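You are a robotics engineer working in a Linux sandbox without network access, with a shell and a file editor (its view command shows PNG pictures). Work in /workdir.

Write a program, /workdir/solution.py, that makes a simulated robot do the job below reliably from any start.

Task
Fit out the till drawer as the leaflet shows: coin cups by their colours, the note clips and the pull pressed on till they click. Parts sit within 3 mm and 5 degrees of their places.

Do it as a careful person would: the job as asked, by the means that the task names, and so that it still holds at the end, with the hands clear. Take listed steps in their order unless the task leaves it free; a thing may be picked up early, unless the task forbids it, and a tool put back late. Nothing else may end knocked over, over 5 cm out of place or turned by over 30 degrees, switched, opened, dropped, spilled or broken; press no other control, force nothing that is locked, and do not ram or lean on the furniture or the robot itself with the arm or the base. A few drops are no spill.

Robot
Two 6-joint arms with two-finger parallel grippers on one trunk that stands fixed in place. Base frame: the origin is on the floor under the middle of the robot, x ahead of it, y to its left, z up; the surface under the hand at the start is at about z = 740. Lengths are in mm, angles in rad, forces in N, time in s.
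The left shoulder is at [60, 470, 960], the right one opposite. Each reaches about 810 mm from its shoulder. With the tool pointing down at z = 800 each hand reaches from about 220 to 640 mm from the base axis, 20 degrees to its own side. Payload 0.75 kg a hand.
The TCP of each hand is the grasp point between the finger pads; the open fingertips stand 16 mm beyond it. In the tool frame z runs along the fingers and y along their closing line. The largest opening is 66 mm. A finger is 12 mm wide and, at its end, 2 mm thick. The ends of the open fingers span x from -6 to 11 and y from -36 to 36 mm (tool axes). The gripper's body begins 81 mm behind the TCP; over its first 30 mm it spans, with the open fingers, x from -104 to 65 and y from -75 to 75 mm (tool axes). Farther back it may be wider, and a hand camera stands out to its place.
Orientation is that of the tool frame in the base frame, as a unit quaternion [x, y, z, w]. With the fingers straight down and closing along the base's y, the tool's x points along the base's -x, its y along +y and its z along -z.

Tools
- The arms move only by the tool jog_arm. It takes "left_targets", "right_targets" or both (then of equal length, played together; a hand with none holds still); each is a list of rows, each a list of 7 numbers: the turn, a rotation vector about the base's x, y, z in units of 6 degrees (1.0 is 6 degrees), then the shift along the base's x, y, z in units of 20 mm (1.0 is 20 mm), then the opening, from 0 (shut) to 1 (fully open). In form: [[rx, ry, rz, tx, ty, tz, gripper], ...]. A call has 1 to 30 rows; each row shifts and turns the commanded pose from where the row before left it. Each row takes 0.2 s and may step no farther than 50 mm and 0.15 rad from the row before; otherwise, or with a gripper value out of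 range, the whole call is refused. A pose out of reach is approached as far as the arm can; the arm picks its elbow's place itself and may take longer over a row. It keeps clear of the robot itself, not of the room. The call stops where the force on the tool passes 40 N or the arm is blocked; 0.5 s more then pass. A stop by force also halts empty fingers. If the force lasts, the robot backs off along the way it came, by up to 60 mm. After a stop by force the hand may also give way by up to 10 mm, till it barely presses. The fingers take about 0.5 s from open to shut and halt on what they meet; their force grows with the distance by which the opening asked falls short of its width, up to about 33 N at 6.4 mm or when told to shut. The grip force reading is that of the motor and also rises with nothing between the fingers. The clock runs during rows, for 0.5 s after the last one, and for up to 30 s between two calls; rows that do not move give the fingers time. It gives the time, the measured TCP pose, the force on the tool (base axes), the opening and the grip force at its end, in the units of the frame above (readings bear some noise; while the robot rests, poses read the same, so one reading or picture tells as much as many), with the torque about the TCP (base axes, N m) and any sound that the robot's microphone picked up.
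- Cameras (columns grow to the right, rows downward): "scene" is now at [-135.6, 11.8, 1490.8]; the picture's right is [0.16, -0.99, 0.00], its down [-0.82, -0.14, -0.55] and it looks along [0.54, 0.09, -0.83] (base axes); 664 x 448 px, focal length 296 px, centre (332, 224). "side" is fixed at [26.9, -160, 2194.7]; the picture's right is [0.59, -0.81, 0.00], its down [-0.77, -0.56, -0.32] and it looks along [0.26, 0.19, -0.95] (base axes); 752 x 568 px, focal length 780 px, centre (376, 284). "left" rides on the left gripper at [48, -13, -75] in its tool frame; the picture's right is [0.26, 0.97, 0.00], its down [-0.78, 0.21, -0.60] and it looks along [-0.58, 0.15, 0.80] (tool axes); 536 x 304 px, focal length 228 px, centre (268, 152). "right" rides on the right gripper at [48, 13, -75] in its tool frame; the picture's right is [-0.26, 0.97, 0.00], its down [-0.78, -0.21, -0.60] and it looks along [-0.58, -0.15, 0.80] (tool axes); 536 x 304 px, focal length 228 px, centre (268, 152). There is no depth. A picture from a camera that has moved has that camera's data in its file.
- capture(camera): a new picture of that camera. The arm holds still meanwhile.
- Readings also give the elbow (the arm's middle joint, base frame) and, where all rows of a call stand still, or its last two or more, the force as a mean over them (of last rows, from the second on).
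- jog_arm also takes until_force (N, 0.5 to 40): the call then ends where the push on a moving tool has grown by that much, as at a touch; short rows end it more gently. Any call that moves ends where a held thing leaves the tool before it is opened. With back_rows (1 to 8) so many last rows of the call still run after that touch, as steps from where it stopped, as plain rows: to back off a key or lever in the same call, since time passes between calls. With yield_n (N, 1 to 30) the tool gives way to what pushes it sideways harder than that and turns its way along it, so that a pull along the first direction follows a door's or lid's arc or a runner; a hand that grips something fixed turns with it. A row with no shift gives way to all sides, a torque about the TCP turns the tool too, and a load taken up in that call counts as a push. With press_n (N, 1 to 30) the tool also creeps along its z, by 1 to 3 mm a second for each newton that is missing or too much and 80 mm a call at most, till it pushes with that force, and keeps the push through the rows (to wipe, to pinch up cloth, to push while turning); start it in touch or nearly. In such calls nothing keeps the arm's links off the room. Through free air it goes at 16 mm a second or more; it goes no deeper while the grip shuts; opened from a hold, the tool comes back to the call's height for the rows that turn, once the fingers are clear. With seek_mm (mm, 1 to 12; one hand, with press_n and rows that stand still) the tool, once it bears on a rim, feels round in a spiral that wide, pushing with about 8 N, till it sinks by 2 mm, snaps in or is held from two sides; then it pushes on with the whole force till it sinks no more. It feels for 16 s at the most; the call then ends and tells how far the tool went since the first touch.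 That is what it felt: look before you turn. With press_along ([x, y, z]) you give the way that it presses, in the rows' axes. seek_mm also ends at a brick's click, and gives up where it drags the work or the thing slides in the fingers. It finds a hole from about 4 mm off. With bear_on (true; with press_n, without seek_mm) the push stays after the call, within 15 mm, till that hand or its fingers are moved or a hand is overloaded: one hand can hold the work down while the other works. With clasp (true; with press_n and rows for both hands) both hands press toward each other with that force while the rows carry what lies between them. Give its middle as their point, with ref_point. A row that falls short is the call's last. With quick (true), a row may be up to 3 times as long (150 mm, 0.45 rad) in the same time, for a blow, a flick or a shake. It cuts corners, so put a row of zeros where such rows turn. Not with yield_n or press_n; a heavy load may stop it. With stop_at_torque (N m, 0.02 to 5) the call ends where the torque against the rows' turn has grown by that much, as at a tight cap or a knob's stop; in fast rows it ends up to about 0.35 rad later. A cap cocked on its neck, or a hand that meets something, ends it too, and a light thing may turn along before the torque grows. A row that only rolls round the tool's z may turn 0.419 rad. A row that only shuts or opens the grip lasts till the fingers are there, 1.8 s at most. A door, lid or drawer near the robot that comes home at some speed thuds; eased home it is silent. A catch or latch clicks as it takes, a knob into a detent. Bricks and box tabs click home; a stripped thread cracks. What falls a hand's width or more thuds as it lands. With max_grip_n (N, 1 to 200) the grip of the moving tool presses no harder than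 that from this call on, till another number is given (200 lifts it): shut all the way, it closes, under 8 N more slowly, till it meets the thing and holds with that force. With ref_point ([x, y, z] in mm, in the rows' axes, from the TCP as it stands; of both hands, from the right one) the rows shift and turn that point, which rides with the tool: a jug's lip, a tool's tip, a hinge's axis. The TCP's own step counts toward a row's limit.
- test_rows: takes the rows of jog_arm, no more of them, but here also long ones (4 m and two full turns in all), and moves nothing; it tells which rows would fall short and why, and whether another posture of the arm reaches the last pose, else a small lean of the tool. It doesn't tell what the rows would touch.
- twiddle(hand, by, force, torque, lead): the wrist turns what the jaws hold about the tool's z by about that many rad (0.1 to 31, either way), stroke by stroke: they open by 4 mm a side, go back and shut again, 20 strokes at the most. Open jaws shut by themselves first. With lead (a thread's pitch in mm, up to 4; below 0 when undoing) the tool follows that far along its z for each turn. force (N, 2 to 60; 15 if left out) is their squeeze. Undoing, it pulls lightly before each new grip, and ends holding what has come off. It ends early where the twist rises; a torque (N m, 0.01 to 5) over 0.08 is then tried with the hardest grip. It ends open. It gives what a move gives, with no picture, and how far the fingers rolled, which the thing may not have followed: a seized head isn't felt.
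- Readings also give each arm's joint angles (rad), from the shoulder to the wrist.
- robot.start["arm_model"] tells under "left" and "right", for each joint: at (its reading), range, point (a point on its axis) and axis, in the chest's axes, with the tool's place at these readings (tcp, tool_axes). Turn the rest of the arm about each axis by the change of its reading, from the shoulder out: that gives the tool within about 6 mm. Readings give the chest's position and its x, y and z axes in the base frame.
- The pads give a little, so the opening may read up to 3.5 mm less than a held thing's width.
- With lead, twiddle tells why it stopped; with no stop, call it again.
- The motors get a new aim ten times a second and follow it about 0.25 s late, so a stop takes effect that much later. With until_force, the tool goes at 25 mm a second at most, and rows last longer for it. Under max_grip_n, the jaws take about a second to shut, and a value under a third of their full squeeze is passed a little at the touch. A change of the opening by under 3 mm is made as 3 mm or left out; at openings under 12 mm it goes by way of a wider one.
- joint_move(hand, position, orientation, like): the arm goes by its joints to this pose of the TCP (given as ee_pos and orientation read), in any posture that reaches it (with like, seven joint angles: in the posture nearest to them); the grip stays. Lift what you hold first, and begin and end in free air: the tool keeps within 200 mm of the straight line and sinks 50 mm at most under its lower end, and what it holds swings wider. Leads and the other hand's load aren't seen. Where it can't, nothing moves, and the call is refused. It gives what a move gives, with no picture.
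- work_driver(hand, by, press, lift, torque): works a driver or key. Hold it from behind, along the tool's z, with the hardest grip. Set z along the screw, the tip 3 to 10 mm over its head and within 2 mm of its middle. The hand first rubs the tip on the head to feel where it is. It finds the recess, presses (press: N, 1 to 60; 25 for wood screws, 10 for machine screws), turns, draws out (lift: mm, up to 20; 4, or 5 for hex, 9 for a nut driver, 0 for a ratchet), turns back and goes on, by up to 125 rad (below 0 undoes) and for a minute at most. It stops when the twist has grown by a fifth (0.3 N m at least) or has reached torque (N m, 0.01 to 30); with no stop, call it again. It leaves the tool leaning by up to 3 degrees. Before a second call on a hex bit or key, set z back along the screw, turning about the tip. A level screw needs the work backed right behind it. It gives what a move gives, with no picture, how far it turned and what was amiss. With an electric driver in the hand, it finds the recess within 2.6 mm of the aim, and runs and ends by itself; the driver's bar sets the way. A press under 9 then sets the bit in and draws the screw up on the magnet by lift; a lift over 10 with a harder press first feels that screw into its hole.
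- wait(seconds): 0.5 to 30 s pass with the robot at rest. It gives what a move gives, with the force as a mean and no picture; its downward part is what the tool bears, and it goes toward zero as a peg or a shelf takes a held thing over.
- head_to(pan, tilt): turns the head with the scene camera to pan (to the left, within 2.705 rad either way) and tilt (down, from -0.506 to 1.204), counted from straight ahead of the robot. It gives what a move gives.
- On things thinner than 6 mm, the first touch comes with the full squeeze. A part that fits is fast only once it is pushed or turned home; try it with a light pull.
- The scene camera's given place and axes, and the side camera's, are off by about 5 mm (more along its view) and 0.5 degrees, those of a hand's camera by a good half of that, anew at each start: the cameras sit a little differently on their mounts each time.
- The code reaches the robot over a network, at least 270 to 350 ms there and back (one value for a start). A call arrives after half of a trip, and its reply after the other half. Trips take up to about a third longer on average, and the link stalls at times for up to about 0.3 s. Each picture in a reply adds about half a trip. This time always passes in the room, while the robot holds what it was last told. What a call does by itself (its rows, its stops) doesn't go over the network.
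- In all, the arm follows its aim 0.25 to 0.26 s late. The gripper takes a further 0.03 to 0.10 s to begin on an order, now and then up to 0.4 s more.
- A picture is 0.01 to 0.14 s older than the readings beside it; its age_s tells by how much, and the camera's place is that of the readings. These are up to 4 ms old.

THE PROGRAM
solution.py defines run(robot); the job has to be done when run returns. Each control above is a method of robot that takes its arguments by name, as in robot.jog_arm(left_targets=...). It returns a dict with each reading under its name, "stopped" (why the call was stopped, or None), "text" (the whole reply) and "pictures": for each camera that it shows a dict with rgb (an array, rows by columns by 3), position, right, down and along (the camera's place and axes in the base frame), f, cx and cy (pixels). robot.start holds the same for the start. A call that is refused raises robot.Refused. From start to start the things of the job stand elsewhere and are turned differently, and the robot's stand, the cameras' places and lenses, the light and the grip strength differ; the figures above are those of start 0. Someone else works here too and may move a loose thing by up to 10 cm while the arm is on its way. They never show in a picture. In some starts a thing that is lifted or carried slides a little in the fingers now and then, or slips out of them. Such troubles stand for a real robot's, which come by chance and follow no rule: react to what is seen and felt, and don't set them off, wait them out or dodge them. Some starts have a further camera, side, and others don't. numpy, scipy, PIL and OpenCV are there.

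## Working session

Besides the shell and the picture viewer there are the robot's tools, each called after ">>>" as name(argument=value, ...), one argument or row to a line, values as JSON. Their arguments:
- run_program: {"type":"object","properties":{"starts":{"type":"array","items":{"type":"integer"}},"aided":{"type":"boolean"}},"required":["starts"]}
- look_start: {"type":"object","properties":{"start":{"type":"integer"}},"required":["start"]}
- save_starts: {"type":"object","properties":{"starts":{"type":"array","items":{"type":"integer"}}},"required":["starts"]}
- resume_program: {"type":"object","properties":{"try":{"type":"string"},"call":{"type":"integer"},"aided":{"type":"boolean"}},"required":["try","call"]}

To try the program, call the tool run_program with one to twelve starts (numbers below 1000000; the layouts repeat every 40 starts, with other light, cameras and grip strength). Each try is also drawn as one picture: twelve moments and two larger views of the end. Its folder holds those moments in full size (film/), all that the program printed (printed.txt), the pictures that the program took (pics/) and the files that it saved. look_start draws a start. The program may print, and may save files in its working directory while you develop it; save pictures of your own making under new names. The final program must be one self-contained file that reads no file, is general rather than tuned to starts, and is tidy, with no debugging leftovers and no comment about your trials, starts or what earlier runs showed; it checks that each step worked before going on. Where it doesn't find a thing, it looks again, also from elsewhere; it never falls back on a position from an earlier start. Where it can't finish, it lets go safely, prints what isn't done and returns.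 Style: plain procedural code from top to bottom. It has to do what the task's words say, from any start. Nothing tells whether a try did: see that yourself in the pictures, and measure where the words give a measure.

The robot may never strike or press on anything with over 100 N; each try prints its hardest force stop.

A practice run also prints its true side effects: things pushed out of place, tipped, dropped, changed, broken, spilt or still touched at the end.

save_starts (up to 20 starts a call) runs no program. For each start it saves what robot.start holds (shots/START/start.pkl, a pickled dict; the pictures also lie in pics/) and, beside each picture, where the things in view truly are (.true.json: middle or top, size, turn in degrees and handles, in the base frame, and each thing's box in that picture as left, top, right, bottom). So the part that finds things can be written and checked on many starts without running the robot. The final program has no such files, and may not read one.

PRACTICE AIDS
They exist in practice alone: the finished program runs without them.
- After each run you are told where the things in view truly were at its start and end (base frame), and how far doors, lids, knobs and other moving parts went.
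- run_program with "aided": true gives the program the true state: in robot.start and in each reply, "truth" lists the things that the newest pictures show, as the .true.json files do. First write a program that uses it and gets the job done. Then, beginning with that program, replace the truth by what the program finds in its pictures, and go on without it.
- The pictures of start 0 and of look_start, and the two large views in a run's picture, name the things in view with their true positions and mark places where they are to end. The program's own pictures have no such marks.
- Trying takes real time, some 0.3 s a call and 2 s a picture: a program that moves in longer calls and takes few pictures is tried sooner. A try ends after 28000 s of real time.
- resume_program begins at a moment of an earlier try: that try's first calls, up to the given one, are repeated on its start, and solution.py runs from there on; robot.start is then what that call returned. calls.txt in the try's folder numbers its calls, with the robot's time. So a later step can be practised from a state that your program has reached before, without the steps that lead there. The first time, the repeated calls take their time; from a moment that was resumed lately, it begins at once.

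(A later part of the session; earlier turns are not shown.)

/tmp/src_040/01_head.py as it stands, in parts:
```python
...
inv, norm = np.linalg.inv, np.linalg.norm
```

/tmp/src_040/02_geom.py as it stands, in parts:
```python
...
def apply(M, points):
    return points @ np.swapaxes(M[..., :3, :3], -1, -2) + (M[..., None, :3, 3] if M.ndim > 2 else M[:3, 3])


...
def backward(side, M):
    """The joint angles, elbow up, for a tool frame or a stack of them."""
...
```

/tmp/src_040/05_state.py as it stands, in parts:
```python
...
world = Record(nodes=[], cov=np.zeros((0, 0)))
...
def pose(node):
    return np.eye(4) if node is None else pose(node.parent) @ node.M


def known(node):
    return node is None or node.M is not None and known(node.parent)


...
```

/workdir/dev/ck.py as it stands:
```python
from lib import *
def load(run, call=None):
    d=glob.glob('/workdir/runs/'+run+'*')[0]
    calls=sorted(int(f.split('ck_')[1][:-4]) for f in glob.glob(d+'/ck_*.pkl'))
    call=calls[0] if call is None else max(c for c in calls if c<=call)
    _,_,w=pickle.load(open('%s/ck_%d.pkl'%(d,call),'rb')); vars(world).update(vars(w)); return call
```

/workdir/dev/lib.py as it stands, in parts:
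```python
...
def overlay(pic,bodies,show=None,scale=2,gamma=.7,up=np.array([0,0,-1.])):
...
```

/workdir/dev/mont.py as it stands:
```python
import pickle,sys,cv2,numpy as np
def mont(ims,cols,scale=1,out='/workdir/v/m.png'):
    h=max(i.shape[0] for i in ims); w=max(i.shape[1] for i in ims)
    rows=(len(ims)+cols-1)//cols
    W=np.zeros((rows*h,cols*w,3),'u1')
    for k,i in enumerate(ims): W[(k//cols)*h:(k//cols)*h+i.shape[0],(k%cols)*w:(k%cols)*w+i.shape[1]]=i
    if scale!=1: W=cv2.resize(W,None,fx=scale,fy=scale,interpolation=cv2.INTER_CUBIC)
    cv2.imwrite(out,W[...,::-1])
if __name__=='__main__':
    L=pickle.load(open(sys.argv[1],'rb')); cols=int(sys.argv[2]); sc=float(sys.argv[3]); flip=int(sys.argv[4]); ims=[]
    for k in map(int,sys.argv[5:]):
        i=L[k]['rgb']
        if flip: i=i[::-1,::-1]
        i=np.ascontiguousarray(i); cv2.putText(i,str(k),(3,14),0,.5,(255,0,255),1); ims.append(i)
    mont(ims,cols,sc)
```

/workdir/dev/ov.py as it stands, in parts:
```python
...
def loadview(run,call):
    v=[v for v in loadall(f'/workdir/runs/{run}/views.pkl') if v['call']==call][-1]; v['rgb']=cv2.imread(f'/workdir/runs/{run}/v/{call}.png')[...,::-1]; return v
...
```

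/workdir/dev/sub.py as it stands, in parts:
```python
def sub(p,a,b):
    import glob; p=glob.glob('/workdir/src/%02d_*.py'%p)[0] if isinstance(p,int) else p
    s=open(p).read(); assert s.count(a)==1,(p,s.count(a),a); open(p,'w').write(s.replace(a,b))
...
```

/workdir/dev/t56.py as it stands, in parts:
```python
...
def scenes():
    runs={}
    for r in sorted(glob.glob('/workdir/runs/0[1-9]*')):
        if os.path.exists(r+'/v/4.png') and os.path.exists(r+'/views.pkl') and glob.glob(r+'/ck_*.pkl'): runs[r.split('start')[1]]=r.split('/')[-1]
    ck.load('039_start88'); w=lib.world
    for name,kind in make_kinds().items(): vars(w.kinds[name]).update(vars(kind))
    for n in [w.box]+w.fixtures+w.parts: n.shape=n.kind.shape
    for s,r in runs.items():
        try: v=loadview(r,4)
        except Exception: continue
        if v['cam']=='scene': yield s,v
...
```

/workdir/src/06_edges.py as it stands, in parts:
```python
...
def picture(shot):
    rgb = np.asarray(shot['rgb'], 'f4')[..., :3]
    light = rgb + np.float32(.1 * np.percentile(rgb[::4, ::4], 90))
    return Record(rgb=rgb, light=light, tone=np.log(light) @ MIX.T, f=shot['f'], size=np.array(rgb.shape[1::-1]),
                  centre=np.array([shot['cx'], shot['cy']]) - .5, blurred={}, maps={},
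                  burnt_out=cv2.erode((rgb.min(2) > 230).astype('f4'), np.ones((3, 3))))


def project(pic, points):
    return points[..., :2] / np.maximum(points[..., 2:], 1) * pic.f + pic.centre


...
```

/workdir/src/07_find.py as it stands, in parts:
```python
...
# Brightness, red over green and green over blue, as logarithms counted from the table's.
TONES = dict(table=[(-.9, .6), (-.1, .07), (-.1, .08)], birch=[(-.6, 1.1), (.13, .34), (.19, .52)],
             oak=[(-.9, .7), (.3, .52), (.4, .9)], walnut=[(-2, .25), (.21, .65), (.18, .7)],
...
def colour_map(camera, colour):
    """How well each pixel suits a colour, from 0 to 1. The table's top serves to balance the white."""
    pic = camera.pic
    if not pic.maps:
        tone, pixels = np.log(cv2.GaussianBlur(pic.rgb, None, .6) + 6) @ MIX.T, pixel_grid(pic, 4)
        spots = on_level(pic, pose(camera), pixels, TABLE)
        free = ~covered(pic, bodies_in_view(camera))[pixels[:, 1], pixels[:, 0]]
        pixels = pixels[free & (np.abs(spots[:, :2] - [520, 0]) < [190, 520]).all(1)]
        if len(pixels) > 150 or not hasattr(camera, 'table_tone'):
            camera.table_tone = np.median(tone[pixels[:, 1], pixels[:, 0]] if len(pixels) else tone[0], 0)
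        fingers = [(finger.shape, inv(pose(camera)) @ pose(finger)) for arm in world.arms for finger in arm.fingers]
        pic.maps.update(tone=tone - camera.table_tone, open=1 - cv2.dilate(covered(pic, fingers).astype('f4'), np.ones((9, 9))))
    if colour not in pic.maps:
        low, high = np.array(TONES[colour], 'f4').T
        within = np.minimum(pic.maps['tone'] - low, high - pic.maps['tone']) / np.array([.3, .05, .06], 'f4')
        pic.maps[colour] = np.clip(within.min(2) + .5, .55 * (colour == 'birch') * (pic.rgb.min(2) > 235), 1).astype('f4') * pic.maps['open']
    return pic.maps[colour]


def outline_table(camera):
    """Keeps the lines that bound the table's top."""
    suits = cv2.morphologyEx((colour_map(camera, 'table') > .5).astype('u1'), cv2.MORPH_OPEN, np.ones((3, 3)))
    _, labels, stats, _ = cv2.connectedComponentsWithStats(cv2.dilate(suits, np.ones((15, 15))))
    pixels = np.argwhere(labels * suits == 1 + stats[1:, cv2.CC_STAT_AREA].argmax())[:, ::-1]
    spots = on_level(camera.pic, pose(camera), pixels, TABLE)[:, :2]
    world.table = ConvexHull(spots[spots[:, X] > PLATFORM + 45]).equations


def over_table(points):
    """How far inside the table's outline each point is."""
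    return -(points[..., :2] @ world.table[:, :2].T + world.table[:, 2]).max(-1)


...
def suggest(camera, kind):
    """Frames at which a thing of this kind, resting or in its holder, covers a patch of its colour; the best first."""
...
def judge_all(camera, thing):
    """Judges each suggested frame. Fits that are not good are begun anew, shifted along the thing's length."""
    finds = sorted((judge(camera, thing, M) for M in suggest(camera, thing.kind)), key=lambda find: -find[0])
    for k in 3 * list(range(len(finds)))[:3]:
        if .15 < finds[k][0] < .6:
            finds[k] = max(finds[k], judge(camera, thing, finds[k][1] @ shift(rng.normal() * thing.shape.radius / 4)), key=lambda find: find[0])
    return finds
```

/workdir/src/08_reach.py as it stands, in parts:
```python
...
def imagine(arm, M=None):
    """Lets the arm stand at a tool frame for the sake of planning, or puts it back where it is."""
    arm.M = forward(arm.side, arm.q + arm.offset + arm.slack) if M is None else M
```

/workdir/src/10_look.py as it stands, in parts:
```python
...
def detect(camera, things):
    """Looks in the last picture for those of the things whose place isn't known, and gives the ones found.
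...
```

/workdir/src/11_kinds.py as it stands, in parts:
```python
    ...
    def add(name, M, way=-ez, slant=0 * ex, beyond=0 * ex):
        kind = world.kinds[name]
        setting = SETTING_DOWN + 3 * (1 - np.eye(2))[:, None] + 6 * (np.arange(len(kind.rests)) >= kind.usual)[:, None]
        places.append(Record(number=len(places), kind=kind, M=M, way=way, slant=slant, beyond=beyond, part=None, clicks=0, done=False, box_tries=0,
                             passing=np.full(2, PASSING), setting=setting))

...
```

```bash
cd /workdir/dev; cat hooks.py
```

```text
# ---- dev hooks (not in the final program)
import os, pickle, time, sys, glob, json, traceback
np.set_printoptions(precision=2, suppress=True, linewidth=170)
class DevStop(BaseException): pass
DEV = Record(begun=0., calls=0, t=0., out=None, pics=[], jogs=[], last=None, truth=None, n=0, t0=time.time())
def dev_note(*a):
    if DEV.out is None: DEV.out = open('trace.txt', 'w')
    print('%d %.0f' % (DEV.calls, DEV.t), *[round(float(x), 2) if isinstance(x, (float, np.floating)) else x for x in a], file=DEV.out, flush=True)
def dev_robot(robot):
    def wrap(name):
        def call(**kw):
            r = getattr(robot, name)(**kw); DEV.calls += 1; DEV.t = r.get('time_s', DEV.t); DEV.last = r
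            odd = {k: v for k, v in r.items() if v is not None and k not in robot.start and k not in ("truth", "taken", "pictures") and v != "" and 'joints allow' not in k and 'mean' not in k}
            if 'click' in r['text'] or 'sound' in r['text']: dev_note('SOUND', [l for l in r['text'].split('\n') if 'click' in l or 'sound' in l])
            if odd or r.get('stopped'): dev_note('  reply', name, r.get('stopped'), odd)
            if DEV.t - DEV.begun > CFG.get('limit', 500): dev_note('LIMIT'); raise DevStop()
            return r
        return call
    return Record(start=robot.start, Refused=robot.Refused, **{n: wrap(n) for n in ('jog_arm', 'capture', 'joint_move', 'head_to', 'wait')})
def dev_reply(arm, rows, reply): pass
def dev_jog(arm, touching):
    r = DEV.last
    with open('jogs.pkl', 'ab') as f: pickle.dump(dict(call=DEV.calls, side=arm.side, aim=arm.aim, want=arm.want, q=arm.q, way=arm.way, sag=arm.sag, touching=touching, synced=arm.synced, held=arm.held and arm.held.name, F=np.r_[r[arm.name + '_wrist_force'], r[arm.name + '_wrist_torque']]), f)
def dev_snap(camera, reply):
    DEV.n += 1; DEV.shot = reply['pictures'][camera.name]; DEV.truth = reply.get('truth'); os.makedirs('v', exist_ok=True)
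    cv2.imwrite('v/%d.png' % DEV.calls, np.asarray(DEV.shot['rgb'])[..., 2::-1]); DEV.piccall = DEV.calls
def dev_done(camera):
    with open('views.pkl', 'ab') as f:
        pickle.dump(dict(call=DEV.piccall, cam=camera.name, C=pose(camera), f=DEV.shot['f'], cx=DEV.shot['cx'], cy=DEV.shot['cy'], truth=DEV.truth,
                         bodies=[(n.name + ('%d' % (n.M[1, 3] > 0 or n is n.parent.fingers[1]) if 'finger' in n.name else ''), pose(n)) for n in world.nodes if n.shape is not None and known(n)]), f)
def dev_fit(camera, thing, f, tag=''):
    if f is not None: dev_note('    fit', camera.name[0], thing.name, tag, 'n%d s%.2f w%.2f u%.0f' % (f.count, f.score, f.weakest, f.surprise), 'd%.1f' % norm(f.twist[:3]), '' if quality(f) > thing.kind.fair else 'BAD')
def dev_truth(tag):
    if not DEV.truth: return
    for t in DEV.truth:
        c = [n for n in [world.box] + world.parts if known(n) and n.name.split()[-1] == t['name'].split()[-1]]
        if not c: continue
        d = [apply(pose(n), np.array([0, 0, 27.]) if n is world.box else np.zeros(3)) - t['centre'] for n in c]; k = np.argmin(norm(d, axis=1))
        if c[k] is world.box or c[k].parent is not None or in_box(pose(c[k])[:3, 3]): dev_note('    truth', tag, t['name'], d[k].round(1), t['yaw'], t['tilt'])
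CFG = json.load(open('/workdir/dev/cfg.json'))
def dev_step(k):
    steps = CFG.get('steps')
    if steps is not None and k not in steps and k >= 0: return False
    dev_note('STEP', k, world.places[k].kind.name, 'cpu %.0f' % time.process_time(), 'real %.0f' % (time.time() - DEV.t0))
    robot, world.robot = world.robot, None; DEV.begun = DEV.t
    for n in world.nodes:
        if hasattr(n, 'pic'): n.pic = Record(f=n.pic.f, size=n.pic.size, centre=n.pic.centre)
    with open('ck_%d.pkl' % DEV.calls, 'wb') as f: pickle.dump((DEV.calls, DEV.t, world), f)
    open('ck_%d_%.1f.t' % (DEV.calls, DEV.t), 'w'); world.robot = robot
    return True
def dev_resume(robot):
    if robot.start['time_s'] < 1: return False
    src = CFG['resume']
    DEV.calls, DEV.t, w = pickle.load(open('/workdir/runs/%s/ck_%d.pkl' % tuple(src), 'rb'))
    vars(world).update(vars(w)); world.robot = robot; DEV.begun = DEV.t
    exec(CFG.get('exec', ''))
    if CFG.get('rekind'):
        for name, kind in make_kinds().items(): vars(world.kinds[name]).update(vars(kind))
        for n in [world.box] + world.parts: n.shape = n.kind.shape; n.inspected = False
        for name in {part.name for part in world.parts}: study(world.kinds[name])
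    return True
def dev_survey():
    for arm in world.arms: park(arm)
    snap(world.scene); dev_done(world.scene); out = []
    for t in DEV.truth or []:
        c = [n for n in [world.box] + world.parts if known(n) and n.name.split()[-1] == t['name'].split()[-1] and ('divider' not in n.name or n.name == t['name'])]
        if not c: out.append(t['name'] + ' MISSING'); continue
        d = [apply(pose(n), n.shape.middle) - t['centre'] for n in c]; k = np.argmin(norm(d, axis=1))
        out.append('%s%s %.0f' % (t['name'].split()[-1][0], '' if certainty(c[k]) > 3 else '?', norm(d[k])))
    print('SURVEY t=%.0f' % DEV.t, ' '.join(out), 'unknown:', [n.name for n in world.fixtures + world.parts if not known(n)])
real_travel = travel; DEV.dropped = set()
def travel(arm, M):
    if arm.held and id(arm.held) not in DEV.dropped and np.random.random() < CFG.get('drop', 0) and arm.synced:
        DEV.dropped.add(id(arm.held))
        path = paced(arm.side, route(arm, backward(arm.side, M)), 32)
        jog(arm, path[:np.random.randint(1, len(path) + 1)]); part = arm.held
        dev_note('MARK', 'DROP', pose(part)[:3, 3].round())
        lose(part); set_fingers(arm, 66); send(standing(arm, 3))
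        raise Trouble('a part slipped out of the fingers')
    real_travel(arm, M)
def dev_state():
    return ' '.join('%d%s' % (p.number, '' if p.done else '!') for p in world.places if p.number in CFG.get('steps', range(19)))
def run(robot):
    global print
    robot = dev_robot(robot); say = print; times = []
    print = lambda *a, **k: say(*a, **k) if 'file' in k or 'SURVEY' in str(a[0]) else None
    try:
        if not dev_resume(robot):
            set_up(robot)
            if not any(try_to(survey) for _ in range(3)): return
            dev_step(-2)
            any(try_to(bring_box, world.places) is not None for _ in range(3))
        for k, place in enumerate(world.places):
            if not place.done and dev_step(k):
                try: place.done = any(try_to(advance, place, attempt // 5) for attempt in range(30))
                except DevStop:
                    DEV.begun = DEV.t; try_to(recover)
                except Exception:
                    dev_note('CRASH', traceback.format_exc()); say('CRASH', traceback.format_exc()[-300:]); try_to(recover)
                times.append('%d%s:%.0f' % (k, '' if place.done else '!!', DEV.t))
                if not place.done and (CFG.get('halt') or sum('!' in t for t in times) >= CFG.get('fails', 3)): break
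        dev_step(-1)
        any(try_to(rest_arms) for _ in range(3))
        snap(world.scene); dev_done(world.scene)
    except DevStop: pass
    finally: say(' '.join(times))
```

```bash
cd /workdir/dev; cat t64.py | head -50; cat t65.py | head -40
```

```text
import ov, lib
from ov import *
old=lib.edge_peaks
def mk(w,lum):
  def edge_peaks(pic, edges, reach):
    offsets = np.arange(-reach - 1.5, reach + 1.6, .5)
    line = edges.pixels[:, None] + offsets[:, None] * edges.normal[:, None]
    profile = sum(sample(pic.light, line + a * edges.normal[:, None, ::-1] * [1, -1]) for a in (-1, 0, 1))
    def peaks(profile, expected):
        step = profile[:, 4:] - profile[:, :-4]
        match = np.einsum('nkc,nc->nk', step, unit(expected))
        a, b, c = match[:, :-2], match[:, 1:-1], match[:, 2:]
        peak = (b > a) & (b >= c) & (b > .03) & (b > .6 * norm(step[:, 1:-1], axis=2))
        where = offsets[3:-3] + .5 * np.clip(.5 * (a - c) / np.minimum(a - 2 * b + c, -1e-9), -.5, .5)
        return where, peak * np.clip(b / (.4 * norm(expected, axis=1, keepdims=True)), 0, 1)
    w1,s1=peaks((profile / profile.mean(1, keepdims=True)) @ MIX.T, edges.step)
    L=np.array([lum,1,1])
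    w2,s2=peaks(np.log(profile) @ MIX.T*L, edges.step*[1e-6,1,1])
    s2=s2*(s2>.6)*(norm(edges.step[:,1:],axis=1,keepdims=True)>.25)*(cv2.dilate(s1,np.ones((1,7)))<.2)*w
    return np.where(s1>0,w1,w2),np.maximum(s1,s2)
  return edge_peaks
V=[old,mk(.7,.25),mk(.7,.5)]
S=shapes(); R={}
run='040_start102'
for c in (254,256,335,337,363,365):
    v=loadview(run,c); pic=picture(v); view=inv(v['C'])
    B=[(n,S[n],view@M) for n,M in v['bodies'] if n in S and n!=v['cam'] and n!='short divider']
    for t in v['truth']:
        if t['name']=='short divider' and t['centre'][1]<-300:
            out=[]
            for f in V:
                lib.edge_peaks=f
                out.append(max(quality(fit_edges(pic,S['short divider'],view@shift(*t['centre'])@spin(Z,(t['yaw']+k)*DEG),spread_of(3,1),[(b[1],b[2]) for b in B],view[:3,2])) for k in (0,180,0,180)))
            print(c,t['centre'],np.array(out),(v['rgb'].min(2)>245).mean().round(2))
from ck import *
import re
load('040_start105',910)
arm=world.arms[1]
P=pickle.load(open('/workdir/runs/041_start105/probe.pkl','rb'))
D=[]
for A,d,t in P:
    m=re.search(r"short: row 2 \(row 2: the arm would meet the robot's body; short by ([\d.]+) mm",t)
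    if m: D.append((shift(*(d-unit(d)*float(m.group(1))))@A,d))
print(len(D))
F=np.array([M for M,d in D]); side=np.array([d[0]!=0 for M,d in D])
r=platform_room(arm,backward(-1,F)); print(np.percentile(r,[0,5,25,50,75,95,100]).round(1))
p=apply(F,HAND_CORNERS); k=np.maximum(p[...,0]-178,p[...,2]-835).argmin(1)
for i in np.argsort(-r)[:8].tolist()+np.argsort(r)[:8].tolist(): print(F[i][:3,3].round(),side[i],r[i].round(1),HAND_CORNERS[k[i]],F[i][:3,2].round(2),F[i][:3,0].round(2))
s=arm.skin+33*arm.spreads
for z in range(16,-90,-12): m=abs(s[:,2]-z)<3; print(z,s[m].min(0)[:2].round(),s[m].max(0)[:2].round())
print(strain(arm,F[:0]), strain(arm,F[:3]))
```

```bash
cd /workdir/dev; cat > rp.py <<'E'
"""replay helper: set the world as at a stored view"""
from ck import *
import ov
def at(run,call,ck=None):
    load(run,ck); run=glob.glob('/workdir/runs/'+run+'*')[0].split('/')[-1]
    v=ov.loadview(run,call)
    cam=world.scene if v['cam']=='scene' else next(a.camera for a in world.arms if a.name==v['cam'])
    B={}
    for n,M in v['bodies']: B.setdefault(n,[]).append(M)
    for t in [world.box]+world.fixtures+world.parts:
        t.parent=None; t.M=B[t.name].pop(0) if B.get(t.name) else None
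    for a in world.arms:
        a.held=None; a.q=backward(a.side,B[a.name][0]); a.width=a.opening=66.; imagine(a,B[a.name][0])
    if cam is world.scene: cam.M=v['C']
    else: cam.M=inv(pose(cam.parent))@v['C']
    cam.pic=picture(v); return cam,v
E
cat > t70.py <<'E'
from rp import *
ims=[]
for c in (35,71,69):
  for begun in (False,True):
    cam,v=at('042_start100',c); world.begun=begun
    t=[p for p in world.parts if p.name=='note clip' and p.M is None][0]
    F=sorted(judge_all(cam,t),key=lambda f:-f[0])
    F=[f for f in F if f[1][1,3]>370][:3]
    for s,M in F: print(c,begun,round(s,2),M[:3,3].round(),M[2,:3].round(2))
    ims.append(overlay(cam.pic,[(t.shape,inv(pose(cam))@F[0][1])],scale=3)[:,700:] if F else np.zeros((912,908,3),'u1'))
mont(ims,3,.6)
E
python3 t70.py
```

```text
71 False 0.73 [436. 403. 750.] [1. 0. 0.]
71 False 0.21 [437. 382. 750.] [-1.  0. -0.]
71 True 0.73 [436. 403. 750.] [1. 0. 0.]
69 False 0.76 [437. 404. 750.] [ 1. -0.  0.]
69 False 0.37 [441. 396. 750.] [-1.  0.  0.]
69 False 0.28 [429. 392. 750.] [ 1. -0. -0.]
69 True 0.56 [438. 403. 748.] [ 0.16 -0.2   0.97]
69 True 0.54 [435. 402. 751.] [ 0.14 -0.19  0.97]
69 True 0.33 [416. 400. 761.] [-0.08  0.45 -0.89]
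```

View /workdir/v/m.png

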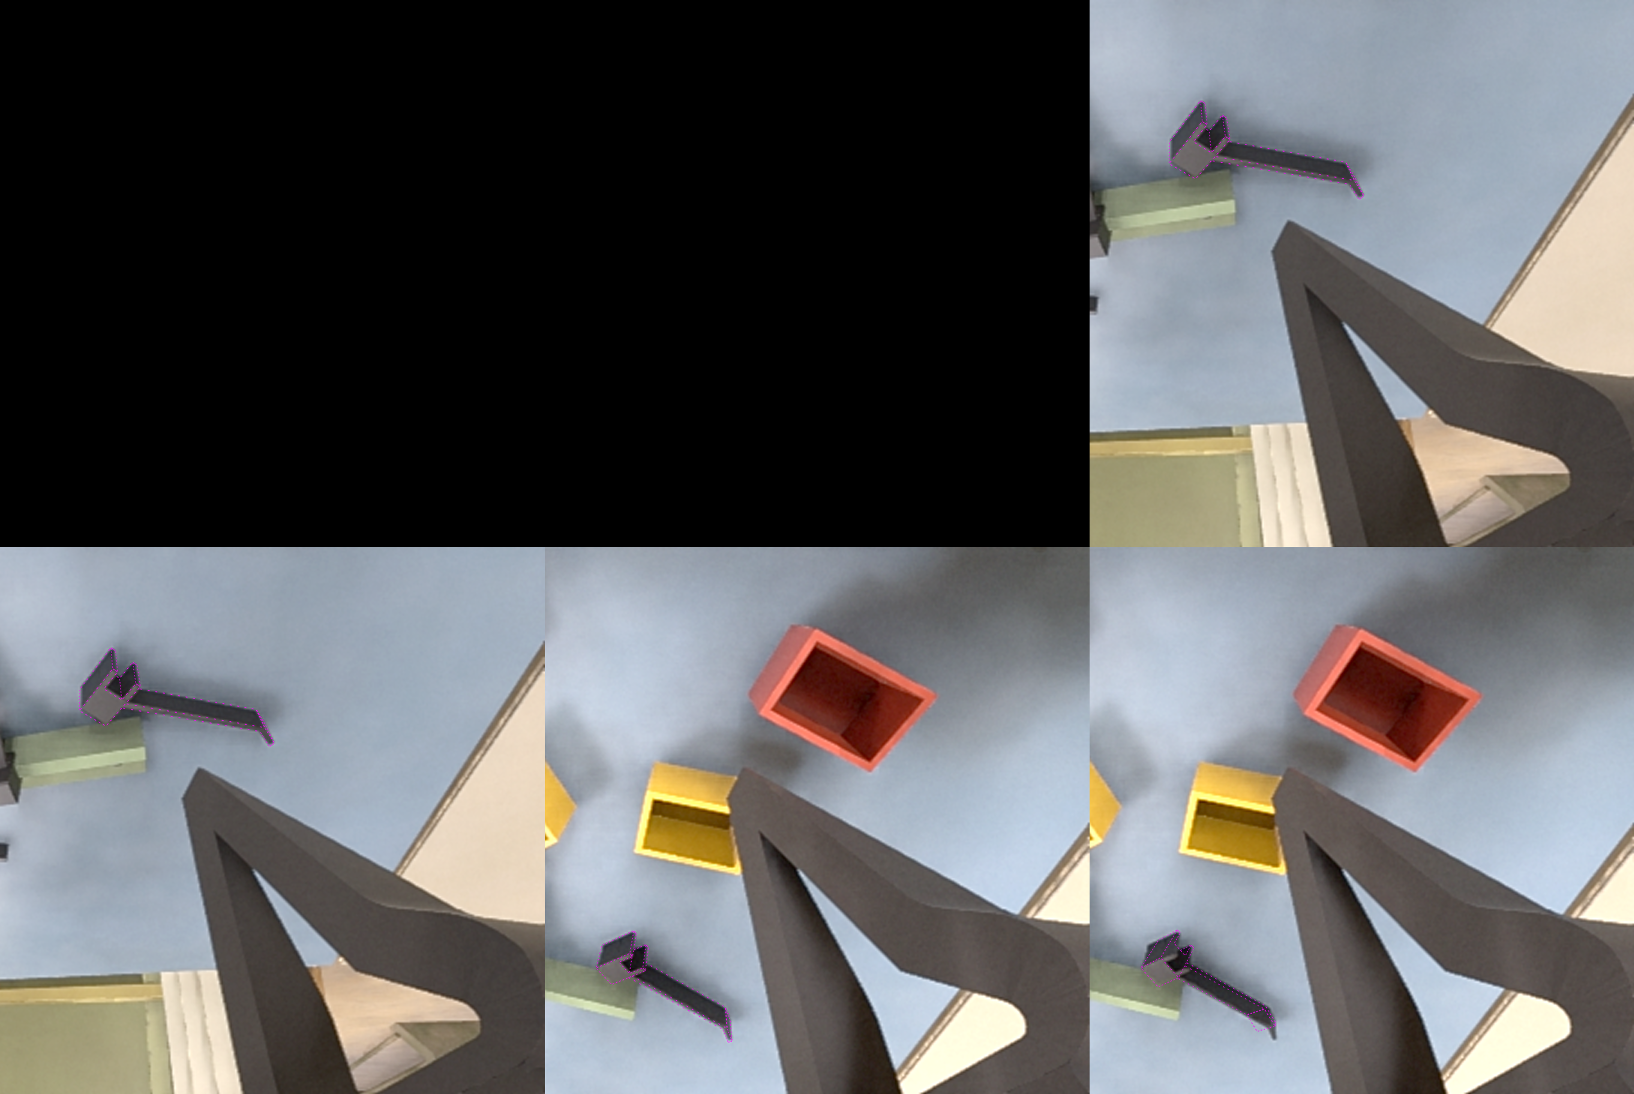

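```bash
cd /workdir/dev; cat > t70.py <<'E'
from rp import *
import lib
lib.dev_note=print; lib.dev_done=lambda *a:0; lib.dev_fit=lambda *a:0
for c in (71,35):
    cam,v=at('042_start100',c); world.begun=False; world.overhang=0
    t=[p for p in world.parts if p.name=='note clip' and p.M is None][0]
    F=sorted(judge_all(cam,t),key=lambda f:-f[0])
    for s,M in F[:5]:
        print(c,round(s,2),M[:3,3].round(),M[2,:3].round(2),over_table(M[:3,3]).round())
    print(over_table(np.array([[436,403],[436,440],[300,400],[600,400]])))
print(world.table)
E
python3 t70.py
```

```text
71 0.76 [474. 338. 767.] [-0.  0.  1.] 20.0
71 0.76 [474. 338. 767.] [-0.  0.  1.] 20.0
71 0.69 [482. 230. 767.] [-0.  0.  1.] 98.0
71 0.61 [481. 234. 767.] [-0.  0.  1.] 96.0
71 0.39 [480. 238. 767.] [-0.  0.  1.] 93.0
[  -4.88  -33.2    76.75 -108.15]
35 0.67 [483. 231. 767.] [-0.  0.  1.] 96.0
35 0.66 [483. 230. 767.] [-0.  0.  1.] 97.0
35 0.66 [474. 339. 767.] [0. 0. 1.] 20.0
35 0.2 [684. 151. 750.] [1. 0. 0.] 23.0
35 0.19 [610. 175. 750.] [ 1. -0.  0.] 58.0
[  -4.88  -33.2    76.75 -108.15]
[[   1.     -0.04 -951.65]
 [   0.64    0.77 -584.17]
 [  -1.     -0.    205.  ]
 [  -1.      0.    204.99]
 [  -1.      0.    203.52]
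 [  -0.91    0.41   14.25]
 [   1.      0.05 -937.54]
 [   0.77    0.63 -647.72]
 [  -1.     -0.05  180.1 ]
 [  -1.     -0.    204.63]
 [  -0.11   -0.99 -587.52]
 [  -0.38   -0.92 -480.32]
 [  -0.99   -0.12  148.45]
 [   0.06   -1.   -635.74]
 [   0.35   -0.94 -854.8 ]
 [  -0.08    1.   -458.46]
 [  -0.94   -0.34    4.63]
 [  -0.98   -0.21   89.15]
 [   0.07   -1.   -638.07]
 [   0.07   -1.   -637.55]
 [   0.11   -0.99 -673.41]
 [   0.13   -0.99 -685.9 ]
 [  -0.35    0.94 -352.39]
 [  -0.24    0.97 -391.93]]
```

```bash
cd /workdir/dev; cat > t71.py <<'E'
from rp import *
import lib
from scipy.spatial import HalfspaceIntersection
seen=set(); ims=[]
for d in sorted(glob.glob('/workdir/runs/0[34]*'))[::-1]:
    run=d.split('/')[-1]; s=run.split('start')[1]
    if s in seen or not os.path.exists(d+'/v/4.png'): continue
    try:
        load('042_start100'); v=ov.loadview(run,4)
    except Exception as e: continue
    if v['cam']!='scene': continue
    seen.add(s)
    for t in [world.box]+world.fixtures+world.parts: t.parent=None; t.M=None
    cam=world.scene; cam.M=v['C']; cam.pic=picture(v)
    outline_table(cam)
    P=HalfspaceIntersection(world.table,np.array([500.,0])).intersections; P=P[ConvexHull(P).vertices]
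    im=np.ascontiguousarray(v['rgb']).copy(); m=colour_map(cam,'table')>.5; im[m]=im[m]*.6+[0,100,0]
    cv2.polylines(im,[project(cam.pic,apply(inv(cam.M),np.c_[P,np.full(len(P),740)])).astype('i4')],True,(255,0,0),2)
    im=np.ascontiguousarray(im[70:330]); cv2.putText(im,s,(5,28),0,1,(255,255,0),2); ims.append(im)
print(len(ims)); mont(ims[:28],4,.62)
E
python3 t71.py
```

```text
26
```

View /workdir/v/m.png

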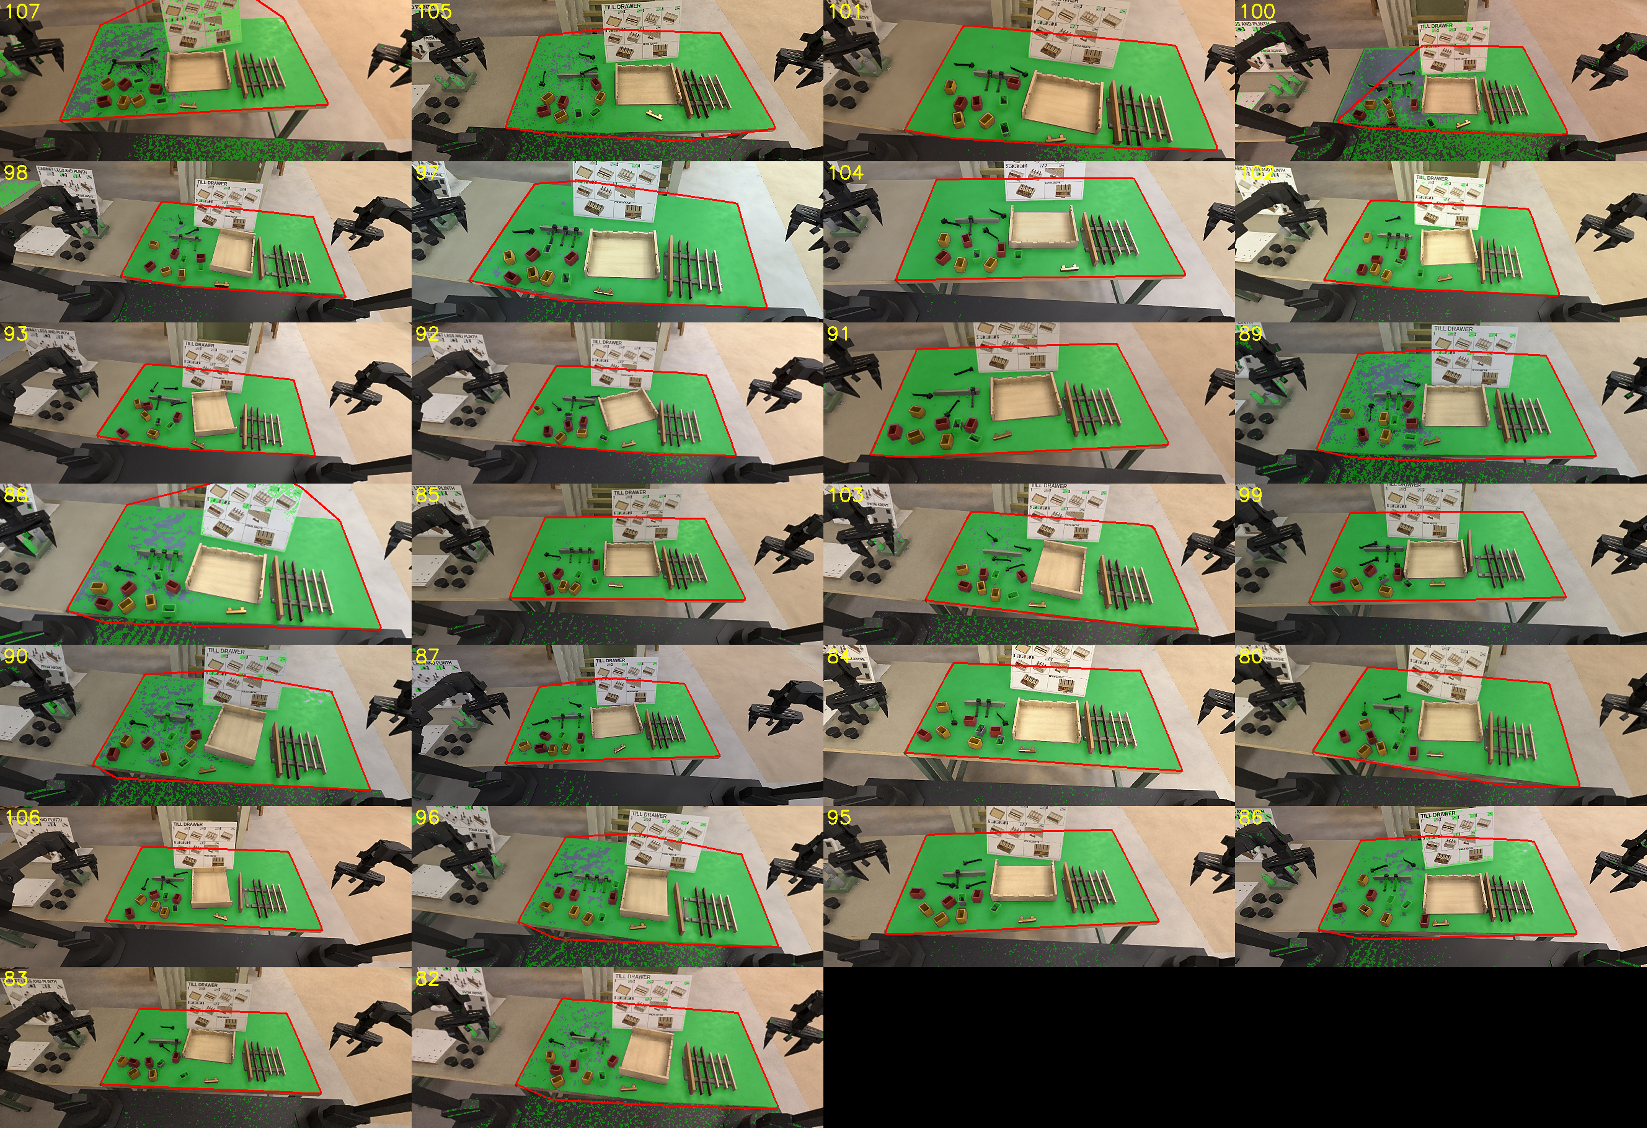

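```bash
cd /workdir/dev; cat sub.py; python3 - <<'E'
from sub import *
sub('07',"table=[(-.9, .6), (-.1, .07), (-.1, .08)]","table=[(-.7, .6), (-.4, .06), (-.4, .07)]")
sub('07',"""    suits = cv2.morphologyEx((colour_map(camera, 'table') > .5).astype('u1'), cv2.MORPH_OPEN, np.ones((3, 3)))
    _, labels, stats, _ = cv2.connectedComponentsWithStats(cv2.dilate(suits, np.ones((15, 15))))""",
"""    suits = cv2.morphologyEx((cv2.medianBlur(colour_map(camera, 'table'), 3) > .5).astype('u1'), cv2.MORPH_OPEN, np.ones((5, 5)))
    _, labels, stats, _ = cv2.connectedComponentsWithStats(suits)""")
sub('07',"np.argwhere(labels * suits == 1 + stats[1:, cv2.CC_STAT_AREA].argmax())","np.argwhere(suits & (stats[labels, cv2.CC_STAT_AREA] > stats[1:, cv2.CC_STAT_AREA].max() / 8))")
E
python3 t71.py
```

```text
def sub(p,a,b):
    import glob; p=glob.glob('/workdir/src/%02d_*.py'%p)[0] if isinstance(p,int) else p
    s=open(p).read(); assert s.count(a)==1,(p,s.count(a),a); open(p,'w').write(s.replace(a,b))
def swap(p,start,end,new):
    import glob; p=glob.glob('/workdir/src/%02d_*.py'%p)[0]
    s=open(p).read(); i=s.index(start); j=s.index(end,i+1) if end else len(s); open(p,'w').write(s[:i]+new+s[j:])
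26Traceback (most recent call last):
  File "<stdin>", line 2, in <module>
  File "/workdir/dev/sub.py", line 3, in sub
    s=open(p).read(); assert s.count(a)==1,(p,s.count(a),a); open(p,'w').write(s.replace(a,b))
      ~~~~^^^
FileNotFoundError: [Errno 2] No such file or directory: '07'
```

View /workdir/v/m.png

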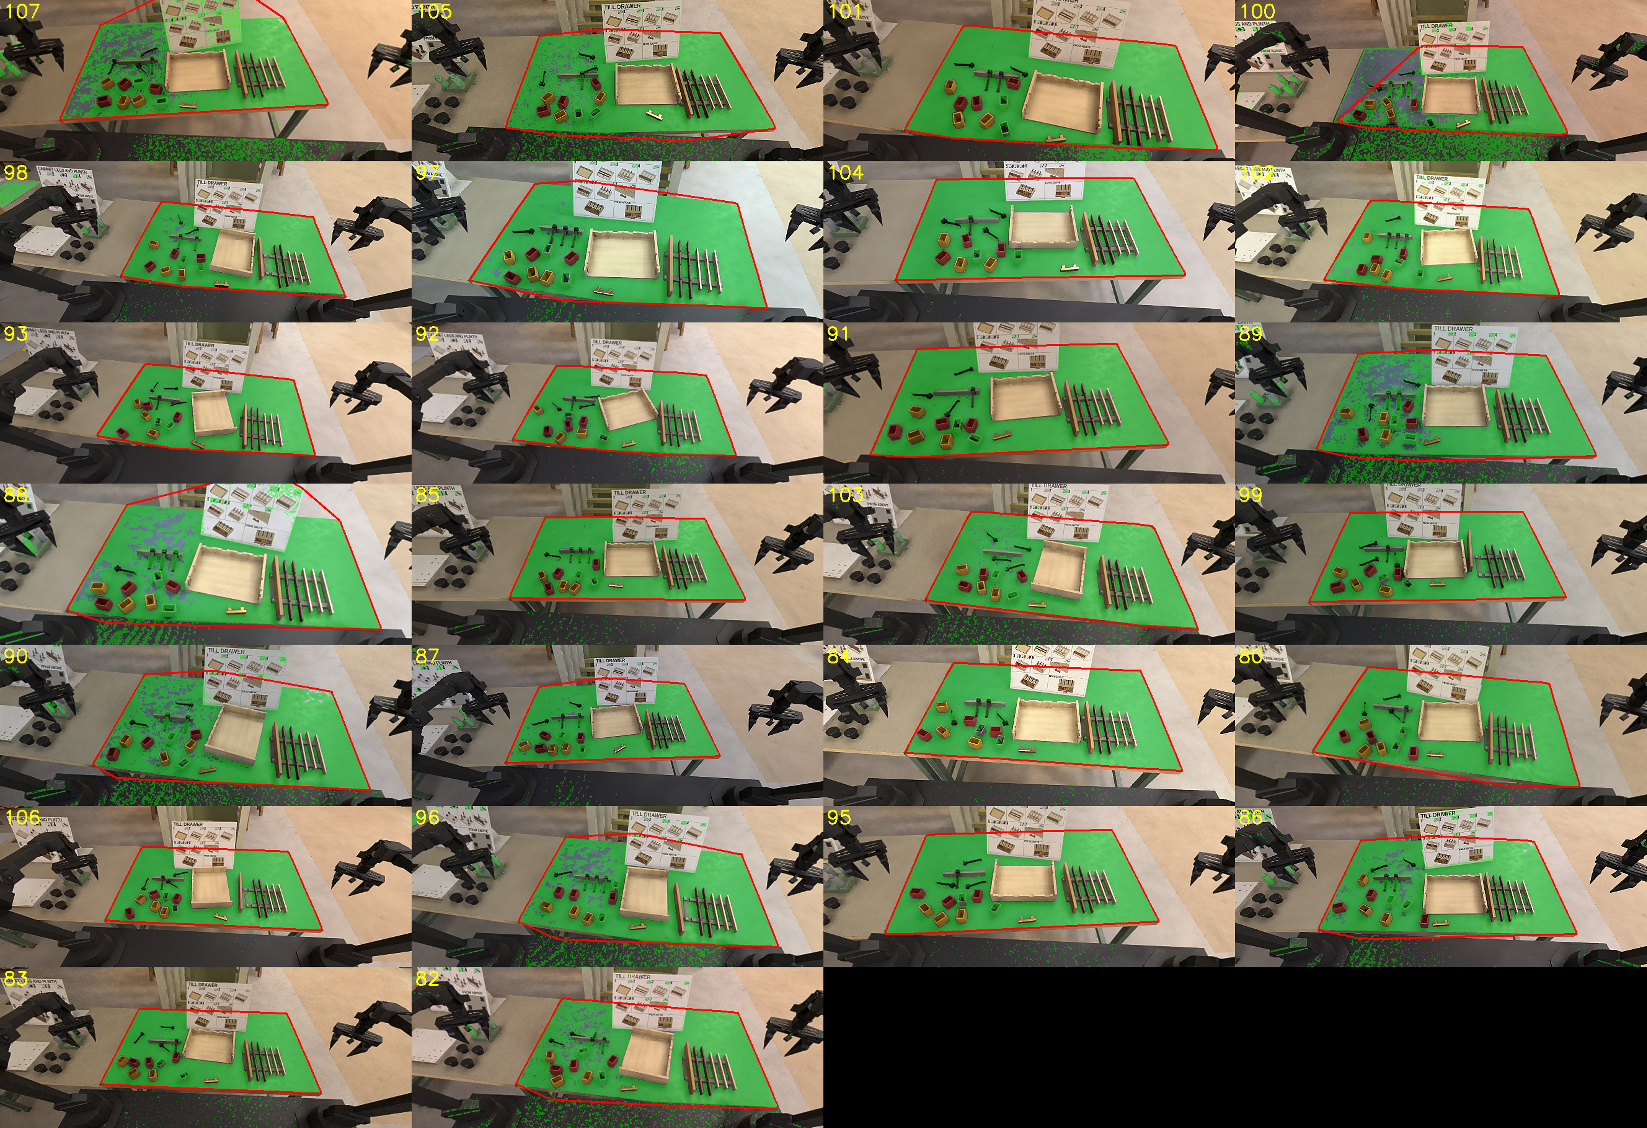

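```bash
cd /workdir/dev; python3 - <<'E'
from sub import *
sub(7,"table=[(-.9, .6), (-.1, .07), (-.1, .08)]","table=[(-.7, .7), (-.4, .09), (-.4, .09)]")
sub(7,"""    suits = cv2.morphologyEx((colour_map(camera, 'table') > .5).astype('u1'), cv2.MORPH_OPEN, np.ones((3, 3)))
    _, labels, stats, _ = cv2.connectedComponentsWithStats(cv2.dilate(suits, np.ones((15, 15))))""",
"""    suits = cv2.morphologyEx((cv2.medianBlur(colour_map(camera, 'table'), 3) > .5).astype('u1'), cv2.MORPH_OPEN, np.ones((5, 5)))
    _, labels, stats, _ = cv2.connectedComponentsWithStats(suits)""")
sub(7,"np.argwhere(labels * suits == 1 + stats[1:, cv2.CC_STAT_AREA].argmax())","np.argwhere(suits & (stats[labels, cv2.CC_STAT_AREA] > stats[1:, cv2.CC_STAT_AREA].max() / 8))")
sub(7,"""            camera.table_tone = np.median(tone[pixels[:, 1], pixels[:, 0]] if len(pixels) else tone[0], 0)
""","""            tones = tone[pixels[:, 1], pixels[:, 0]] if len(pixels) else tone[0]
            warmth = tones[:, 1:].sum(1)
            camera.table_tone = np.median(tones[warmth < np.percentile(warmth, 15) + .2], 0)
""")
E
python3 t71.py
```

```text
26
```

View /workdir/v/m.png

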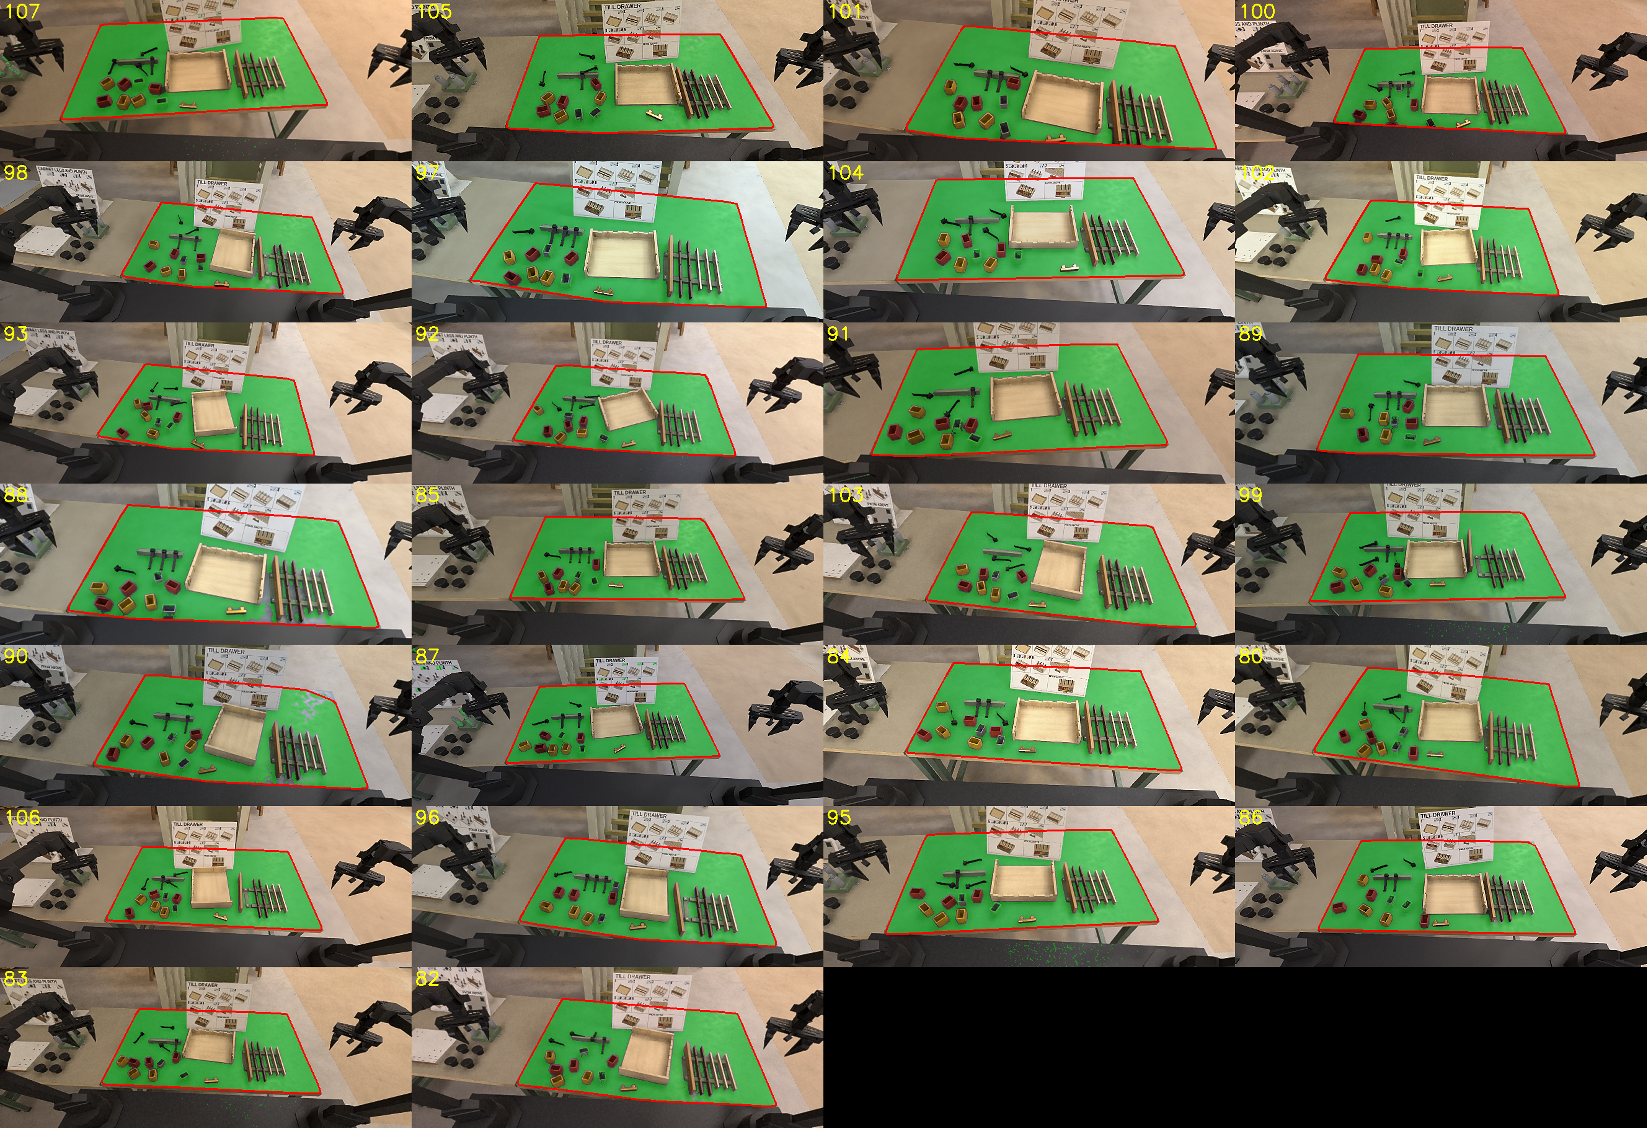

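```bash
cd /workdir/dev; nproc; cat > t72.py <<'E'
from rp import *
import lib
from multiprocessing import Pool
lib.dev_done=lambda *a:0; lib.dev_fit=lambda *a:0
def one(run):
    load('042_start100'); v=ov.loadview(run,4); log=[]
    lib.dev_note=lambda *a: log.append(a) if 'detect' in a[0] else 0
    for t in [world.box]+world.fixtures+world.parts: t.parent=None; t.M=None
    world.begun=False; world.overhang=0
    cam=world.scene; cam.M=v['C']; cam.pic=picture(v)
    outline_table(cam)
    detect(cam,[world.box,*world.fixtures]); detect(cam,[p for p in world.parts if p.kind.plain])
    bad=[]
    for n in [world.box]+world.parts:
        if known(n):
            d=min(norm(apply(pose(n),n.shape.middle)-t['centre']) for t in v['truth'] if t['name'].split()[-1]==n.name.split()[-1])
            if d>20: bad.append((n.name,round(d)))
    g=[t['centre'] for t in v['truth'] if 'cup' in t['name'] and min([norm(pose(p)[:3,3]-t['centre']) for p in world.parts if known(p)])>20]
    h=suggest(cam,world.kinds['grey cup'])
    rank=[next((k for k,M in enumerate(h) if norm(M[:3,3]-c)<30),None) for c in g]
    return run,[(a[1],a[2]) for a in log if a[1] in('box','leaflet','rail','rack')],sum(map(known,world.parts)),bad,rank
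R={}
for d in sorted(glob.glob('/workdir/runs/0[34]*')):
    if os.path.exists(d+'/v/4.png'): R[d.split('start')[1]]=d.split('/')[-1]
for r in Pool(4).imap(one,R.values()): print(r[0],' '.join('%s %.2f'%x for x in sorted(r[1])),*r[2:])
E
time python3 t72.py
```

```text
2
035_start80 box 0.66 leaflet 0.66 rack 0.47 rail 0.67 12 [] [2, 0]
034_start82 box 0.67 leaflet 0.60 rack 0.33 rail 0.62 13 [] [0, 2]
034_start83 box 0.70 leaflet 0.50 rack 0.39 rail 0.67 12 [] [None, 1, 0]
035_start84 box 0.65 leaflet 0.63 rack 0.41 rail 0.68 13 [] [None, 0]
039_start85 box 0.71 leaflet 0.53 rack 0.30 rail 0.64 12 [] [None, 0, 2]
034_start86 box 0.69 leaflet 0.65 rack 0.22 rail 0.69 13 [] [3, 0]
035_start87 box 0.73 leaflet 0.60 rack 0.40 rail 0.68 12 [] [1, 3]
035_start90 box 0.65 leaflet 0.53 rack 0.33 rail 0.68 12 [] [None, 0, 1]
034_start95 box 0.72 leaflet 0.60 rack 0.39 rail 0.70 12 [] [None, 3, 0]
034_start96 box 0.58 leaflet 0.65 rack 0.45 rail 0.62 13 [] [2, 0]
035_start106 box 0.64 leaflet 0.44 rack 0.51 rail 0.68 13 [] [0, 2]
040_start98 box 0.66 leaflet 0.57 rack 0.45 rail 0.65 12 [] [None, 1, 0]
035_start99 box 0.68 leaflet 0.60 rack 0.53 rail 0.61 12 [] [None, 9, 0]
039_start103 box 0.68 leaflet 0.63 rack 0.31 rail 0.73 13 [] [1, 0]
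039_start88 box 0.72 leaflet 0.53 rack 0.34 rail 0.61 13 [] [2, 0]
039_start89 box 0.67 leaflet 0.53 rack 0.34 rail 0.67 13 [] [8, 0]
039_start91 box 0.70 leaflet 0.66 rack 0.42 rail 0.71 13 [] [None, 0]
039_start92 box 0.68 leaflet 0.56 rack 0.34 rail 0.68 13 [] [0, 2]
039_start93 box 0.56 leaflet 0.60 rack 0.41 rail 0.64 13 [] [2, 0]
042_start100 box 0.70 leaflet 0.60 rack 0.37 rail 0.62 10 [] [None, None, None, 4, 0]
042_start101 box 0.72 leaflet 0.64 rack 0.35 rail 0.62 13 [] [0, 2]
040_start102 box 0.61 leaflet 0.53 rack 0.31 rail 0.63 13 [] [0, 2]
040_start104 box 0.74 leaflet 0.69 rack 0.37 rail 0.68 13 [('pull', 587)] [0, 1]
042_start105 box 0.70 leaflet 0.62 rack 0.23 rail 0.68 12 [] [5, 0]
042_start107 box 0.66 leaflet 0.53 rack 0.41 rail 0.65 13 [] [None, 0]
040_start97 box 0.72 leaflet 0.72 rack 0.51 rail 0.63 13 [] [2, 0]
real	1m24.191s
user	2m33.212s
sys	0m10.992s
```

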